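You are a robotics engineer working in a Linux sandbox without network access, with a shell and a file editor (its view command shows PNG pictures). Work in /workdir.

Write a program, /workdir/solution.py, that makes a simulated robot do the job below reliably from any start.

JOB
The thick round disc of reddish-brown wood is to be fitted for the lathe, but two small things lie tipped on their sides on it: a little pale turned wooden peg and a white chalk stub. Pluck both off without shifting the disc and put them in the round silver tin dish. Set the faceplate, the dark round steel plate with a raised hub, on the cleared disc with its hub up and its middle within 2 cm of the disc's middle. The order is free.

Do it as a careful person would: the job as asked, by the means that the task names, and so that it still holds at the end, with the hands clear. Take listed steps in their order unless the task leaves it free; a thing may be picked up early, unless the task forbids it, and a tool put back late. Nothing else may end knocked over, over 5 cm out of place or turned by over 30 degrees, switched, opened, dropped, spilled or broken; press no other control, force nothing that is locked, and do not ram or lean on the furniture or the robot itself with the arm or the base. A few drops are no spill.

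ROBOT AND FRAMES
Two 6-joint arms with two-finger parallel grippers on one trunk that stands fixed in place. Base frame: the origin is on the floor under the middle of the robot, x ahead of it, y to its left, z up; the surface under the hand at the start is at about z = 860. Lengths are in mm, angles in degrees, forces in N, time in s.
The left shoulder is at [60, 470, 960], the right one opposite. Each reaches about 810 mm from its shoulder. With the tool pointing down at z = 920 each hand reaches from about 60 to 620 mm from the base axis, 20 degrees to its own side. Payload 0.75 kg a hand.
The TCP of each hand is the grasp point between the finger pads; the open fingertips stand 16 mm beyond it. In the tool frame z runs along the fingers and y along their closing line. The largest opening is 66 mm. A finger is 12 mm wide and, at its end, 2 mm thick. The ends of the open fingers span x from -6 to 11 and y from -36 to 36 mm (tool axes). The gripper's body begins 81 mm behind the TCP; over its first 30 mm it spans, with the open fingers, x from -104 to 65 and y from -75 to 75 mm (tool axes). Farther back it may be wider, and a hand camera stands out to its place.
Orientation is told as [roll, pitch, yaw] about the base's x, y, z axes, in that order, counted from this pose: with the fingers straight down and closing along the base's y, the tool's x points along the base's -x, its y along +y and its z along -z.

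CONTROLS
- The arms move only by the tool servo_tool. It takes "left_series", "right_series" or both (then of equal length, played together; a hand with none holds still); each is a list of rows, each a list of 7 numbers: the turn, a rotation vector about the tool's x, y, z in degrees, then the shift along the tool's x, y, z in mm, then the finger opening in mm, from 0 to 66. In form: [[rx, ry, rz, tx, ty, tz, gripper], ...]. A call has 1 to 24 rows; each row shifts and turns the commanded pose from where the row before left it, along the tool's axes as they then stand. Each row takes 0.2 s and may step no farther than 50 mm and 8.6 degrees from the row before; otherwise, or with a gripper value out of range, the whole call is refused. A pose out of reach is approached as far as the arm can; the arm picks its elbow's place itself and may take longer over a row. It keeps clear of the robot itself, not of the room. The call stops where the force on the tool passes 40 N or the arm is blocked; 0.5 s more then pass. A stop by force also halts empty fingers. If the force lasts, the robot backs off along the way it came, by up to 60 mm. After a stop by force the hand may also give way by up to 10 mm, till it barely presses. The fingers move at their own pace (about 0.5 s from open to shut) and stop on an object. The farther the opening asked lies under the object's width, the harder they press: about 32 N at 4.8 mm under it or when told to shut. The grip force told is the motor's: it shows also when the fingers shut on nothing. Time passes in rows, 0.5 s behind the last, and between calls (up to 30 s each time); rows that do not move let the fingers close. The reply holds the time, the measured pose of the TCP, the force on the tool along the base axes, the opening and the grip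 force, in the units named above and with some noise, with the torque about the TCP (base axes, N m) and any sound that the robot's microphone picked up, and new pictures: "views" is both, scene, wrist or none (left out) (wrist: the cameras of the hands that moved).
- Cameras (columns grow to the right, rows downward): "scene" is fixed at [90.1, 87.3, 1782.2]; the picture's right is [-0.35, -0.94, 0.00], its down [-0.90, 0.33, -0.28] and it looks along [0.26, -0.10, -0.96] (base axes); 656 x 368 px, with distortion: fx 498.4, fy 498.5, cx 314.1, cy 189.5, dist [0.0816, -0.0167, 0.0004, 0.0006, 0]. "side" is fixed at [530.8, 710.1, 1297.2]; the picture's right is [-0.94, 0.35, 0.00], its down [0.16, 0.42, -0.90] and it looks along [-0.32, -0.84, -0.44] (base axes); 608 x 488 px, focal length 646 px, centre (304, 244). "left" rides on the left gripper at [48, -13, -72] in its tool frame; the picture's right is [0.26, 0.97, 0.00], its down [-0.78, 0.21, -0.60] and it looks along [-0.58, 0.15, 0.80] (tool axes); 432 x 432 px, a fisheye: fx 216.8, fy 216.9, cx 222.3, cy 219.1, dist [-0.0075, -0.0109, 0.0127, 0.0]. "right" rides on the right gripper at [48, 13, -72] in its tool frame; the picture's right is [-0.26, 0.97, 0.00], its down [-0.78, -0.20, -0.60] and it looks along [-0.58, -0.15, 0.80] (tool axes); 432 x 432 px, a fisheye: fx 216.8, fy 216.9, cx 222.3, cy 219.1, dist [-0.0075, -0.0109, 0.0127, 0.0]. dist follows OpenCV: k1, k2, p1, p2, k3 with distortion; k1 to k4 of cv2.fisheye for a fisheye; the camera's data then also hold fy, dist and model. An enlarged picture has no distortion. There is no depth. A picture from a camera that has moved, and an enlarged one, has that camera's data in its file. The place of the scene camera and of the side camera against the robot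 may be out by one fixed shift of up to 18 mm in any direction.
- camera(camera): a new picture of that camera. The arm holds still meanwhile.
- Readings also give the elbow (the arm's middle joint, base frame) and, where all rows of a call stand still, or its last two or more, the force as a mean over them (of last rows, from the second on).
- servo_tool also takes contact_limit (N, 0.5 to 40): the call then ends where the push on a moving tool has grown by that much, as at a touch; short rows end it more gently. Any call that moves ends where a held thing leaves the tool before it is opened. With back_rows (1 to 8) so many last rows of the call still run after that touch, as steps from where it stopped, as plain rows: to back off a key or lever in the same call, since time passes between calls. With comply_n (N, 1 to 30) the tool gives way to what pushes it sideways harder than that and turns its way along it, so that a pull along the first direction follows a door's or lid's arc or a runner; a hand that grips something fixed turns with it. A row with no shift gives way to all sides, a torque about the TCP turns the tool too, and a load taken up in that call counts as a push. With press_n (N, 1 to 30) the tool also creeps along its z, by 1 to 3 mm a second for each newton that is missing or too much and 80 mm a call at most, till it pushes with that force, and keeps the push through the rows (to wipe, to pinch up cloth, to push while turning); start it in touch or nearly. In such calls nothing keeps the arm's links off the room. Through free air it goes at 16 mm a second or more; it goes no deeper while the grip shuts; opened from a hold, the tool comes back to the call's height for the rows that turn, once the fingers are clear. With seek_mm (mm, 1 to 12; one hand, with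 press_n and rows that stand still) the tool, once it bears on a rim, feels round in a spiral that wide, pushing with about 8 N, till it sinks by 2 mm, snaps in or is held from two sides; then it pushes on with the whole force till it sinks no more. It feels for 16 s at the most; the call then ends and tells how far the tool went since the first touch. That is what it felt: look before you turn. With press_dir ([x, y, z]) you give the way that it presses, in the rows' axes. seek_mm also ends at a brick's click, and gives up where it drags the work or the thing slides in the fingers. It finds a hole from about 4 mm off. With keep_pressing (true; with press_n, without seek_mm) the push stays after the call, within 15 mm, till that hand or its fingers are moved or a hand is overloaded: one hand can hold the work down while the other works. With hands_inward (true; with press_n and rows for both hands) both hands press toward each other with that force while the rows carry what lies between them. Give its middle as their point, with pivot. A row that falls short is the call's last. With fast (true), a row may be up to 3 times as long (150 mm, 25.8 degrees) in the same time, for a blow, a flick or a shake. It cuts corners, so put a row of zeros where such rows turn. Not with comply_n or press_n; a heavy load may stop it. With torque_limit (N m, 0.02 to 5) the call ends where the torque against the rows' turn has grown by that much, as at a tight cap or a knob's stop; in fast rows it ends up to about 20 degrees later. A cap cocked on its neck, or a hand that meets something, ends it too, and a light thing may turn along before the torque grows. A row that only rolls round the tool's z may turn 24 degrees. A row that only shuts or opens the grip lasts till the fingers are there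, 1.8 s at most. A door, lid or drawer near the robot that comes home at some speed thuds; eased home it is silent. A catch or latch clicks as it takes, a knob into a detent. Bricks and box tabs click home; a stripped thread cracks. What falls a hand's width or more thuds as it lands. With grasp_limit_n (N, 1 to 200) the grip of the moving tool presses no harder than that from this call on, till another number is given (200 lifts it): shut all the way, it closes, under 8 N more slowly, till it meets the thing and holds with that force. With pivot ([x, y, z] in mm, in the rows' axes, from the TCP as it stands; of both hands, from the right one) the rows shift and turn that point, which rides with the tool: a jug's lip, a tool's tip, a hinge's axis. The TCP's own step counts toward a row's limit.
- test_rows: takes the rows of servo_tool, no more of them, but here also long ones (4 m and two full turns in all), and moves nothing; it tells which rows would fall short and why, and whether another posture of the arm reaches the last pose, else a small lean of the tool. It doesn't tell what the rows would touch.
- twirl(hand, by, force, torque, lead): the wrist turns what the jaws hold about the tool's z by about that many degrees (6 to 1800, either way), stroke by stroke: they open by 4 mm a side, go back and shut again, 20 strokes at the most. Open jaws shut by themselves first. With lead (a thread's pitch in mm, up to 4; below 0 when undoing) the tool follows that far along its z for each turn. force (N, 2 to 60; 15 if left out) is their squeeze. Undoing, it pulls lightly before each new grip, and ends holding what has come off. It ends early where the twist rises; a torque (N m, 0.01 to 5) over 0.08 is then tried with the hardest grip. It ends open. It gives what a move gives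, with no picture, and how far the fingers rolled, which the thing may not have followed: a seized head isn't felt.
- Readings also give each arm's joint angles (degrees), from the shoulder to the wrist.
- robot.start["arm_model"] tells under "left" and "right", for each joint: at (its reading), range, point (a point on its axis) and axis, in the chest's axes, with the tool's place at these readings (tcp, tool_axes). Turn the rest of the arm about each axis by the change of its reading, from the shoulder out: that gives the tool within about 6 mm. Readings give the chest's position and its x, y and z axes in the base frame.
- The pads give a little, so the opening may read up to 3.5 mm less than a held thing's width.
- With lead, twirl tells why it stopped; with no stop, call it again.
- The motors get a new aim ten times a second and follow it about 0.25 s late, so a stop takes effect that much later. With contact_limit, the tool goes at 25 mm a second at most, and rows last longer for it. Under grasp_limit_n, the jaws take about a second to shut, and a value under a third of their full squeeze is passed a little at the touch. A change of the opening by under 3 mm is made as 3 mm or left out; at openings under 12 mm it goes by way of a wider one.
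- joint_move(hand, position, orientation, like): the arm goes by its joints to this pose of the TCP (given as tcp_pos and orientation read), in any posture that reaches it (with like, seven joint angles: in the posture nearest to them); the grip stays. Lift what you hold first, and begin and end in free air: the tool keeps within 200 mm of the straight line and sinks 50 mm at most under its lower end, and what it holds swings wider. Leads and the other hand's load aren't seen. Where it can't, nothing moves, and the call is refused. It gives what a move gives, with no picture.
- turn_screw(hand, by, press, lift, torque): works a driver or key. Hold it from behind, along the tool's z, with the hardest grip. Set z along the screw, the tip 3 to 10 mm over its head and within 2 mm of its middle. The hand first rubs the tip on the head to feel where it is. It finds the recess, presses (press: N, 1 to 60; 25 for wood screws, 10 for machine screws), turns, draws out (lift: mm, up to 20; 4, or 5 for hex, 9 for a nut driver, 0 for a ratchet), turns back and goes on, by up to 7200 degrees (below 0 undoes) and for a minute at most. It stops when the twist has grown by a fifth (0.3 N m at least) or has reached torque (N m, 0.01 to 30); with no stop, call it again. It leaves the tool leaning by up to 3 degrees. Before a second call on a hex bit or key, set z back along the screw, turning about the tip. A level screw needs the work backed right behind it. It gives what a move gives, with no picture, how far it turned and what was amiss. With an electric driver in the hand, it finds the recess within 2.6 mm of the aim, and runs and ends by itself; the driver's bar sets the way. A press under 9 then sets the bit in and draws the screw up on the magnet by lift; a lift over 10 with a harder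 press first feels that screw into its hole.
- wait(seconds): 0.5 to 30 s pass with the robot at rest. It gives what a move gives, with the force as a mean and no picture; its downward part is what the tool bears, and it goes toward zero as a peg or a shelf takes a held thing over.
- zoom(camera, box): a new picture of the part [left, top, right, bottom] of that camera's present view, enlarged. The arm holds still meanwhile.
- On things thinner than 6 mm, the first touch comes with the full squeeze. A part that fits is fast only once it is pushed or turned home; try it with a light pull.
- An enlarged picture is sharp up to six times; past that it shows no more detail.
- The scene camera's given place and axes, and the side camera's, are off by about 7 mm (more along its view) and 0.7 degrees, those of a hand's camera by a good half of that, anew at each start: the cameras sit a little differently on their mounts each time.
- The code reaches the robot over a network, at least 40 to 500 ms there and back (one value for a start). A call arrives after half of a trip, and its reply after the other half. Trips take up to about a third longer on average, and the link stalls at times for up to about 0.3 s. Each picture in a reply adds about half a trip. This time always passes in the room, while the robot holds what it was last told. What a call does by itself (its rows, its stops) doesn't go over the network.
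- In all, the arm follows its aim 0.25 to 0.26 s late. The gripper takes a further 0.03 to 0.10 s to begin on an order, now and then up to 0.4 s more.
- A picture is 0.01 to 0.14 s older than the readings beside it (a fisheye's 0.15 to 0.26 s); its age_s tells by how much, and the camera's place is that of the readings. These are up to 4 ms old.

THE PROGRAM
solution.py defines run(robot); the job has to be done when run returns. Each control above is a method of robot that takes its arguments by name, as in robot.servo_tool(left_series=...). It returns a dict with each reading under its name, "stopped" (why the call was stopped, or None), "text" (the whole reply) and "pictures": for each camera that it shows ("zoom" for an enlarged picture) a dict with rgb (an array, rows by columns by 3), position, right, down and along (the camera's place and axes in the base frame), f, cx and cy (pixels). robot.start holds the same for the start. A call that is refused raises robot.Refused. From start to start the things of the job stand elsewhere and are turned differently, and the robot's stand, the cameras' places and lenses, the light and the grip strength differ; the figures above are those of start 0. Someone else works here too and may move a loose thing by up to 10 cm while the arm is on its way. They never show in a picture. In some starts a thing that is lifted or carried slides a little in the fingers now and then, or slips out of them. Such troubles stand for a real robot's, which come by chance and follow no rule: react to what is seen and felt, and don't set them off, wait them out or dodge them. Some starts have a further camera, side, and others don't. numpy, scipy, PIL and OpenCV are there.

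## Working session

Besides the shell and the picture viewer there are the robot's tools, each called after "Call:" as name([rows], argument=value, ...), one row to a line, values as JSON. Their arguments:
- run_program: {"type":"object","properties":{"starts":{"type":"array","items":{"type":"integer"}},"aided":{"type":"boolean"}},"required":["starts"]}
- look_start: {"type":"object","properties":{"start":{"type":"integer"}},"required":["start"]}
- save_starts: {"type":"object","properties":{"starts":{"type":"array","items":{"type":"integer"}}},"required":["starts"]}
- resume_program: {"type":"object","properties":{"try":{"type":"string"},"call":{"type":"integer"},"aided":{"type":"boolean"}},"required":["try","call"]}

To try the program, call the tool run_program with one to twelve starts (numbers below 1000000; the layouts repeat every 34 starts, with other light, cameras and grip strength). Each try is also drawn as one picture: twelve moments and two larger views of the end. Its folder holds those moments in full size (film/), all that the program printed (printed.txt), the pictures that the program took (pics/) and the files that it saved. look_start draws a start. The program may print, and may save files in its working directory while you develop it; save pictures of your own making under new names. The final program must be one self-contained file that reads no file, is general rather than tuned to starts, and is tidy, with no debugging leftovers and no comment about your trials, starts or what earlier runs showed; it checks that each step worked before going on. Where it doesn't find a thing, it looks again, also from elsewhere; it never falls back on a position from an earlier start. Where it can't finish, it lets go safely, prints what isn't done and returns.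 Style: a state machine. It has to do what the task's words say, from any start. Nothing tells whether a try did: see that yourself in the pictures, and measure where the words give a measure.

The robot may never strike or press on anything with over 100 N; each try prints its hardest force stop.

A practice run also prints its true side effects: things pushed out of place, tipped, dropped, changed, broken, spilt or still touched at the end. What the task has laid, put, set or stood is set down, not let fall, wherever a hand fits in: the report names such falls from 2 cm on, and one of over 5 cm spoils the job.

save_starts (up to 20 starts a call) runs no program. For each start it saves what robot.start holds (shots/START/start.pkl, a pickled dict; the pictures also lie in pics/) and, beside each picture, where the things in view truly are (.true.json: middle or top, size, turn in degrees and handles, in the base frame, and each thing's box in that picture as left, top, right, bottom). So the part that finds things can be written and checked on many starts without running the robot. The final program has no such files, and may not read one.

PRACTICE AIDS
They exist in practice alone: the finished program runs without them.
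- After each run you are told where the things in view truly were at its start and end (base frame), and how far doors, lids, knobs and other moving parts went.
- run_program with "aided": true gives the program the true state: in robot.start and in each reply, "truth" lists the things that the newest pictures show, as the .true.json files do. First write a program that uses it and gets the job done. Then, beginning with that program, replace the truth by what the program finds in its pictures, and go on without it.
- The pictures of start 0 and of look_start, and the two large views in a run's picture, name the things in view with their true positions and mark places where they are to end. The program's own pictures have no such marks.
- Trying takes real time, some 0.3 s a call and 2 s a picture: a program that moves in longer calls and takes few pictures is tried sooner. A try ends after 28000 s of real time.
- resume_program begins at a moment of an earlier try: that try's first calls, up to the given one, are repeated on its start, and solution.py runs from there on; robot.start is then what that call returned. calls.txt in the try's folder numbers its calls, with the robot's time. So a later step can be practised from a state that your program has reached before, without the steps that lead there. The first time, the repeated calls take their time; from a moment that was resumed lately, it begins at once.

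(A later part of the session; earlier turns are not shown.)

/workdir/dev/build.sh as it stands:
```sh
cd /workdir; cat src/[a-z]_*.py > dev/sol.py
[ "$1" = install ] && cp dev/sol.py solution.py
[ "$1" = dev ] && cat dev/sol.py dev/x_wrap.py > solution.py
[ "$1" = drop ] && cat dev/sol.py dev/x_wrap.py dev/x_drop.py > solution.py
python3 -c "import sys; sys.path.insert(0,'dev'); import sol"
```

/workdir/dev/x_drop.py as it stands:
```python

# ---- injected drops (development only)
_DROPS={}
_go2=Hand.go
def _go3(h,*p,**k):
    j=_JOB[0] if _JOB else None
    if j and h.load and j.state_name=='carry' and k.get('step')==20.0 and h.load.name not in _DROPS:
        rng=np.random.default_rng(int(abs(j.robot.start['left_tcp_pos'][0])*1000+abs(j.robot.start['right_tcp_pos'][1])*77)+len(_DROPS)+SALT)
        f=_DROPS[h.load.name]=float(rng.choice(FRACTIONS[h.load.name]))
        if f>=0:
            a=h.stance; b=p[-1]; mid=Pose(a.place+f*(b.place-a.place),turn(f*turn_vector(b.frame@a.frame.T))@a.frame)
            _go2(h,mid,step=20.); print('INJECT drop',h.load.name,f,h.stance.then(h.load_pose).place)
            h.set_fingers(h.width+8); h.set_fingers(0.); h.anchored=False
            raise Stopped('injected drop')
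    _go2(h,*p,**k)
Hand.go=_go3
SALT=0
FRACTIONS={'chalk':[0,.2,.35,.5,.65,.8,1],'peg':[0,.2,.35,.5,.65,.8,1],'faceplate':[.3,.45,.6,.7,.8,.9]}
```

```bash
cd /workdir && sed -n 1000,1405p solution.py
```

```text
        z = BENCH_Z + thing.height
        rough = candidates(view, thing, np.array([400.0, 30.0, z]), (260, 500), [1.0], 5)
        fitted = [fit(view, thing, pose, z, 5, 0.3) for pose in rough]
        fitted = [s for s in fitted if s and not self.is_mistaken(thing, s.place)]
        for sighting in sorted(fitted, key=lambda s: -s.support)[:3]:
            pixels = view.project(sighting.carry(1.5 * thing.points))
            box = np.clip([pixels.min(0), pixels.max(0)], 0, view.rgb.shape[1::-1]).astype(int)
            close = View(robot.zoom(camera=camera, box=box.ravel().tolist())["pictures"]["zoom"])
            sure = best_of([fit(close, thing, sighting, z, 8, 1.0)], 0.6)
            if sure:
                self.known[thing] = Pose(close.cast(sure.place, z))
                return

    def sight_standing(self, hand, view, thing, around):
        """Looks for a round thing on the bench around a place, and levels hand and view by it."""
        middle = np.r_[around[:2], hand.bench + thing.height]
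        familiar = thing in hand.measured_at
        rough = [Pose(middle)] + candidates(view, thing, middle, 120, np.arange(0.85, 1.16, 0.03), 3)
        spreads = (4, 1.5) if familiar else (12, 3)
        fitted = [fit(view, thing, pose, middle[2], *spreads) for pose in rough]
        fitted = [s for s in fitted if s and not self.is_mistaken(thing, s.place)]
        unmoved = [s for s in fitted if familiar and gap(s.place, self.known[thing].place) < 10]
        sighting = best_of(unmoved, 0.75) or best_of(fitted, 0.64) or best_of(unmoved, 0.55, 0.2)
        if sighting:
            self.relocate(thing, hand.level_by(view, thing, sighting))
        return sighting

    def match_lying(self, hand, view, thing, base, around):
        """The best match for a thing on a base, or for a stub on the bench around a place."""
        middle = np.r_[around[:2], hand.bench + origin_height(thing, base)]
        radius = {DISC: 70.0, DISH: 28.0, None: 140.0}[base]
        rough = candidates(view, thing, middle, radius, [1.0, 1.12] if base is DISH else [1.0], 4)
        if thing in self.known and self.lies_on[thing] is base:
            last = self.known[thing]
            rough.append(Pose(np.r_[last.place[:2], middle[2]], turn(last.azimuth * UP)))
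        if thing is not PLATE:
            rough = both_ways(rough)
        spreads = (0.5, 0.5) if base is DISC else (2, 1)
        if thing is PEG and base is DISH:
            rough = [pose.turned([0, slope, 0]) for pose in rough for slope in (-22, 0, 22)]
            spreads = (6, 10)
        fitted = [fit(view, thing, pose, middle[2], *spreads) for pose in rough]
        fitted = [s for s in fitted if s and gap(s.place, middle) < radius + 5]
        familiar, near = self.was_seen_on(thing, base), 5.0 if base else 18.0
        unmoved = [s for s in fitted if familiar and gap(s.place, self.known[thing].place) < near]
        if base:
            return best_of(fitted, 0.78, 0.5) or best_of(unmoved, 0.45) or best_of(fitted, 0.62, 0.5)
        distinct = [s for s in fitted if stands_out(view, thing, s)]
        return best_of(distinct, 0.68, 0.5) or best_of(unmoved, 0.55)

    def hide_standing(self, hand, view):
        """Masks the round things near the hand, leaving what lies on the bench itself."""
        for thing in (DISC, DISH, PLATE):
            pose = self.known.get(thing)
            if pose and not self.lies_on[thing] and gap(pose.place, view.position) < 330:
                view.hide(np.r_[pose.place[:2], hand.bench + thing.height] + thing.points, 2)

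    def sight_bases_near(self, hand, view, thing, place):
        """Measures the things near a place on which a thing may lie, and tells which were seen."""
        near = [base for base in ((DISC,) if thing is PLATE else (DISH, DISC))
                if base in self.known and gap(self.known[base].place, place) < base.radius + 110]
        near.sort(key=lambda base: base.radius - gap(self.known[base].place, place))
        return [base for base in near if self.sight_standing(hand, view, base, self.known[base].place)]

    def track(self, hand, view, thing):
        """Looks for a thing near where it was, on the same base. Tells whether it was seen."""
        base, around = self.lies_on[thing], self.place_of(thing)
        if base:
            if not self.sight_standing(hand, view, base, self.known[base].place):
                return False
            around = self.known[base].place
        elif isinstance(thing, Round):
            return bool(self.sight_standing(hand, view, thing, around))
        else:
            self.sight_bases_near(hand, view, thing, around)
            self.hide_standing(hand, view)
        sighting = self.match_lying(hand, view, thing, base, around)
        if sighting:
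            self.note(thing, base, sighting)
        return bool(sighting)

    def spot(self, hand, view, thing, around):
        """Looks for a thing around a place, on the bench, disc and dish. Tells whether it was seen."""
        bases = self.sight_bases_near(hand, view, thing, around) if thing in GOALS else []
        matches = {base: self.match_lying(hand, view, thing, base, self.known[base].place)
                   for base in bases}
        if isinstance(thing, Stub):
            self.hide_standing(hand, view)
            matches[None] = self.match_lying(hand, view, thing, None, around)
        found = [base for base, sighting in matches.items() if sighting]
        if found:
            base = max(found, key=lambda b: matches[b].support)
            self.note(thing, base, matches[base])
            return True
        return isinstance(thing, Round) and bool(self.sight_standing(hand, view, thing, around))


# ---------------------------------------------------------------- the job

MOST_TROUBLES = 10


class Lost(Trouble):
    """A thing is not in the picture."""

    def __init__(self, thing):
        super().__init__(f"the {thing.name} is not seen where it was expected")
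        self.thing = thing


class Moved(Trouble):
    """A thing is seen, but no longer lies as it did."""


class Job:
    """The state machine. Each state is a method that returns the next state.

    survey, then for each thing: choose, find, reach, grasp, carry, lower, release, confirm; finish.
    Any trouble leads to recover and from there to search, choose, reach or carry; in the end to give_up.
    """

    def __init__(self, robot):
        self.robot = robot
        self.scene = Scene()
        self.hands = [Hand(robot, "right"), Hand(robot, "left")]
        self.hand = self.hands[0]
        self.thing = None
        self.sought = None
        self.taken_at = None
        self.troubles = []
        self.given_up = set()

    def run(self):
        state = self.survey
        while state:
            try:
                state = state()
            except (Trouble, self.robot.Refused) as trouble:
                print(f"In state {state.__name__}: {trouble}")
                if isinstance(trouble, Lost):
                    self.sought = trouble.thing
                self.troubles.append(trouble)
                state = self.recover if len(self.troubles) < MOST_TROUBLES else self.give_up

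    # ------------------------------------------------------------ helpers

    def nearest_hand(self, place):
        return min(self.hands, key=lambda hand: gap(hand.kinematics.shoulder, place))

    def use(self, hand):
        for other in self.hands:
            if other is not hand:
                other.park()
        self.hand = hand

    def check_load(self):
        if self.hand.load and not self.hand.holds:
            raise Trouble(f"the {self.thing.name} has slipped out")

    def sight(self, thing, needed=True):
        """Takes a picture and notes where a thing now is. Tells how far that is from where it was."""
        before = self.scene.place_of(thing)
        view = self.hand.look()
        self.check_load()
        if not self.scene.track(self.hand, view, thing) and needed:
            raise Lost(thing)
        return gap(self.scene.place_of(thing), before)

    def expect_still(self, thing, tolerance, needed=True):
        if self.sight(thing, needed) > tolerance:
            raise Moved(f"the {thing.name} has moved")

    def put_pose(self, hand, load_pose):
        """The best tool pose in reach for setting the held thing down at its goal, or None."""
        goal = self.scene.known[GOALS[self.thing]]
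        if self.thing is PLATE:
            options = plate_options(hand, load_pose, goal)
        else:
            options = dish_options(hand, self.thing, load_pose, goal, self.scene.free_side(self.thing))
        poses = (pose for _, pose in sorted(options, key=lambda option: option[0]))
        return next((pose for pose in poses if hand.reaches(pose, 60.0)), None)

    def target(self):
        pose = self.put_pose(self.hand, self.hand.load_pose)
        if not pose:
            raise Trouble(f"the {GOALS[self.thing].name} is out of reach")
        return pose

    def plan_grasp(self):
        """The hand and grasp that take the thing best and can also set it down."""
        thing, lying = self.thing, self.scene.known[self.thing]
        posts = self.scene.posts(self.hand, thing)
        options = [(cost + 15 * (hand is not self.hand), hand, grasp) for hand in self.hands
                   if viewing_pose(hand, self.scene.place_of(GOALS[thing]))
                   for cost, grasp in grasp_options(hand, thing, lying)]
        best, least = None, np.inf
        for cost, hand, grasp in sorted(options, key=lambda option: option[0]):
            if cost >= least:
                break
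            pose = grasp_pose(thing, lying, grasp)
            cost += crowding(pose, grasp.opening, posts, self.hand.bench)
            load_pose = pose.inverse().then(lying)
            if cost < least and hand.reaches(pose, 50.0) and self.put_pose(hand, load_pose):
                best, least = (hand, grasp), cost
        if not best:
            raise Trouble(f"neither hand can take the {thing.name} to its place")
        return best

    def over(self, pose):
        """The pose straight over another at which the load passes over all other things."""
        lowest = pose.then(self.hand.load_pose).carry(self.thing.points)[:, 2].min()
        return pose.shifted((self.hand.bench + self.scene.highest_top(self.thing) + 25 - lowest) * UP)

    def vantage_points(self):
        """Places to look at for the thing sought: where it was, round that, then all over the bench."""
        last = self.scene.place_of(self.sought)
        places = [np.array([x, y, 0.0]) for y in range(-400, 441, 140) for x in (310, 440)]
        places.sort(key=lambda p: (self.nearest_hand(p) is not self.hand, gap(p, self.hand.pose.place)))
        if last is not None:
            places = [last, *(last + 70 * heading(np.array([90.0, 0.0, -90.0, 180.0]))), *places]
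        return [np.r_[np.clip(x, 280, 480), y, BENCH_Z + 30] for x, y, _ in places]

    # ------------------------------------------------------------ states

    def survey(self):
        """Clears the fixed cameras' view and finds the round things in it."""
        for hand in self.hands:
            hand.park()
        for camera in ("scene", "side"):
            missing = [thing for thing in (DISC, PLATE, DISH) if thing not in self.scene.known]
            if missing and camera in self.robot.start["pictures"]:
                view = View(self.robot.camera(camera=camera)["pictures"][camera])
                for thing in missing:
                    self.scene.sight_from_afar(self.robot, camera, view, thing)
        return self.choose

    def choose(self):
        """Picks the next thing to move, and the hand for it."""
        scene = self.scene
        left = [thing for thing in GOALS if not scene.is_placed(thing) and thing not in self.given_up]
        if not left or left[0] is PLATE and DISC in (scene.lies_on[CHALK], scene.lies_on[PEG]):
            return self.finish
        if left[0] is not self.thing:
            self.thing, self.troubles = left[0], []
        for needed in (GOALS[self.thing], scene.lies_on[self.thing] or self.thing):
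            if needed not in scene.known:
                raise Lost(needed)
        self.use(self.nearest_hand((scene.place_of(self.thing) + scene.place_of(GOALS[self.thing])) / 2))
        return self.find

    def find(self):
        """Has the hand's camera look at the thing, and at its neighbour on the disc."""
        hand, scene, thing = self.hand, self.scene, self.thing
        pose = viewing_pose(hand, scene.place_of(thing))
        if not pose:
            raise Lost(thing)
        hand.recall(scene.lies_on[thing] or thing)
        hand.travel(pose)
        view = hand.look()
        if thing is CHALK and scene.lies_on[PEG] is DISC:
            scene.track(hand, view, PEG)
        if not scene.track(hand, view, thing):
            raise Lost(thing)
        return self.choose if scene.is_placed(thing) else self.reach

    def reach(self):
        """Brings the open fingers round the thing, looking again on the way in."""
        thing, known = self.thing, self.scene.known
        hand, grasp = self.plan_grasp()
        if hand is not self.hand:
            self.use(hand)
            hand.travel(viewing_pose(hand, known[thing].place) or hand.rest)
            self.sight(thing)
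        planned_for = known[thing].azimuth

        def goal():
            twist = 0.0 if thing is PLATE else wrap(known[thing].azimuth - planned_for, 180)
            if abs(twist) > 15:
                raise Moved(f"the {thing.name} has turned")
            return grasp_pose(thing, known[thing], grasp._replace(frame=turn(twist * UP) @ grasp.frame))

        hand.opening = grasp.opening
        hand.travel(backed(goal(), 75.0))
        self.expect_still(thing, 25.0)
        hand.go(backed(goal(), 32.0), step=12.0)
        self.expect_still(thing, 10.0)
        hand.go(backed(goal(), 10.0), step=8.0)
        hand.go(goal(), step=4.0, free=False)
        if hand.pose.place[2] > goal().place[2] + 8:
            raise Trouble(f"the fingers are blocked on their way round the {thing.name}")
        self.expect_still(thing, 10.0, needed=False)
        miss = goal().place - hand.pose.place
        if abs(miss[2]) > 3 or np.hypot(*miss[:2]) > 4:
            hand.go(goal(), step=3.0, free=False)
        return self.grasp

    def grasp(self):
        """Shuts the fingers and checks their width."""
        hand, thing, grip = self.hand, self.thing, GRIPS[self.thing]
        hand.set_fingers(0.0, grasp_limit_n=grip.squeeze)
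        if not grip.widths[0] < hand.width < grip.widths[1]:
            raise Trouble(f"the fingers read {hand.width:.0f} mm, which is not the {thing.name}")
        held = hand.stance.inverse().then(self.scene.known[thing])
        hand.load, hand.load_pose = thing, held.shifted([0.0, -held.carry(grip.point)[1], 0.0])
        self.taken_at = hand.stance
        return self.carry

    def carry(self):
        """Lifts the thing and takes it over its goal."""
        hand, goal = self.hand, GOALS[self.thing]
        hand.rise_to(self.over(hand.stance).place[2])
        self.check_load()
        hand.recall(goal)
        hand.go(self.over(self.target()), step=20.0)
        self.sight(goal)
        return self.lower

    def lower(self):
        """Sets the thing down, looking again on the way."""
        hand, grip, goal = self.hand, GRIPS[self.thing], GOALS[self.thing]
        pose = self.target()
        hand.go(self.over(pose), pose.shifted(grip.hover * UP), step=10.0)
        self.expect_still(goal, 12.0)
        pose = self.target()
        hand.go(pose.shifted(12.0 * UP), step=8.0)
        hand.go(pose.shifted(-grip.press * UP), step=4.0, free=False)
        if hand.pose.place[2] > pose.place[2] + 12:
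            raise Trouble(f"the {self.thing.name} is blocked on its way down")
        self.expect_still(goal, 12.0, needed=False)
        return self.release

    def release(self):
        """Lets go and backs out."""
        hand, thing = self.hand, self.thing
        self.scene.expect(thing, GOALS[thing], hand.stance.then(hand.load_pose))
        hand.withdraw(GRIPS[thing].release)
        return self.confirm

    def confirm(self):
        """Sees that the thing lies where the job wants it."""
        self.sight(self.thing)
        if not self.scene.is_placed(self.thing):
            raise Trouble(f"the {self.thing.name} does not lie well")
        return self.choose

    def recover(self):
        """Gets the hand clear, with its load if it still has it, and picks up the thread."""
        hand = self.hand
        hand.set_fingers(hand.opening)
        if hand.holds:
            hand.rise_to(self.over(hand.stance).place[2])
        else:
            if hand.load:
                self.sought = hand.load
                self.scene.expect(hand.load, None, hand.stance.then(hand.load_pose))
            hand.withdraw(10.0)
        hand.anchor()
        if self.sought:
            return self.search
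        if not self.thing:
            return self.survey
        if hand.load:
            return self.carry
        return self.reach if isinstance(self.troubles[-1], Moved) else self.choose

    def search(self):
        """Looks for a lost thing with the hands' cameras."""
        for place in self.vantage_points():
            hand = self.hand if self.hand.load else self.nearest_hand(place)
            pose = viewing_pose(hand, place)
            if pose:
                self.use(hand)
                hand.travel(pose)
                view = hand.look()
                self.check_load()
                if self.scene.spot(hand, view, self.sought, place):
                    self.sought = None
                    return self.carry if hand.load else self.choose
        print(f"The {self.sought.name} is nowhere to be seen.")
        return self.give_up

    def give_up(self):
        """Puts a held thing back where it was taken, and leaves it at that."""
        hand = self.hand
        with suppress(Trouble, self.robot.Refused):
            if hand.holds:
                hand.travel(self.taken_at)
        with suppress(Trouble, self.robot.Refused):
            hand.withdraw(10.0)
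        self.given_up.add(self.thing)
        self.sought = None
        return self.choose

    def finish(self):
        """Takes both hands clear and tells what is not done."""
        for hand in self.hands:
            with suppress(Trouble, self.robot.Refused):
                hand.park()
        for thing, goal in GOALS.items():
            if not self.scene.is_placed(thing):
                print(f"Not done: the {thing.name} was not seen in its place at the {goal.name}.")
        return None


def run(robot):
    Job(robot).run()
```

```bash
cd /workdir && sh dev/build.sh dev && awk 'length>105' dev/sol.py | wc -l
```

```text
0
```

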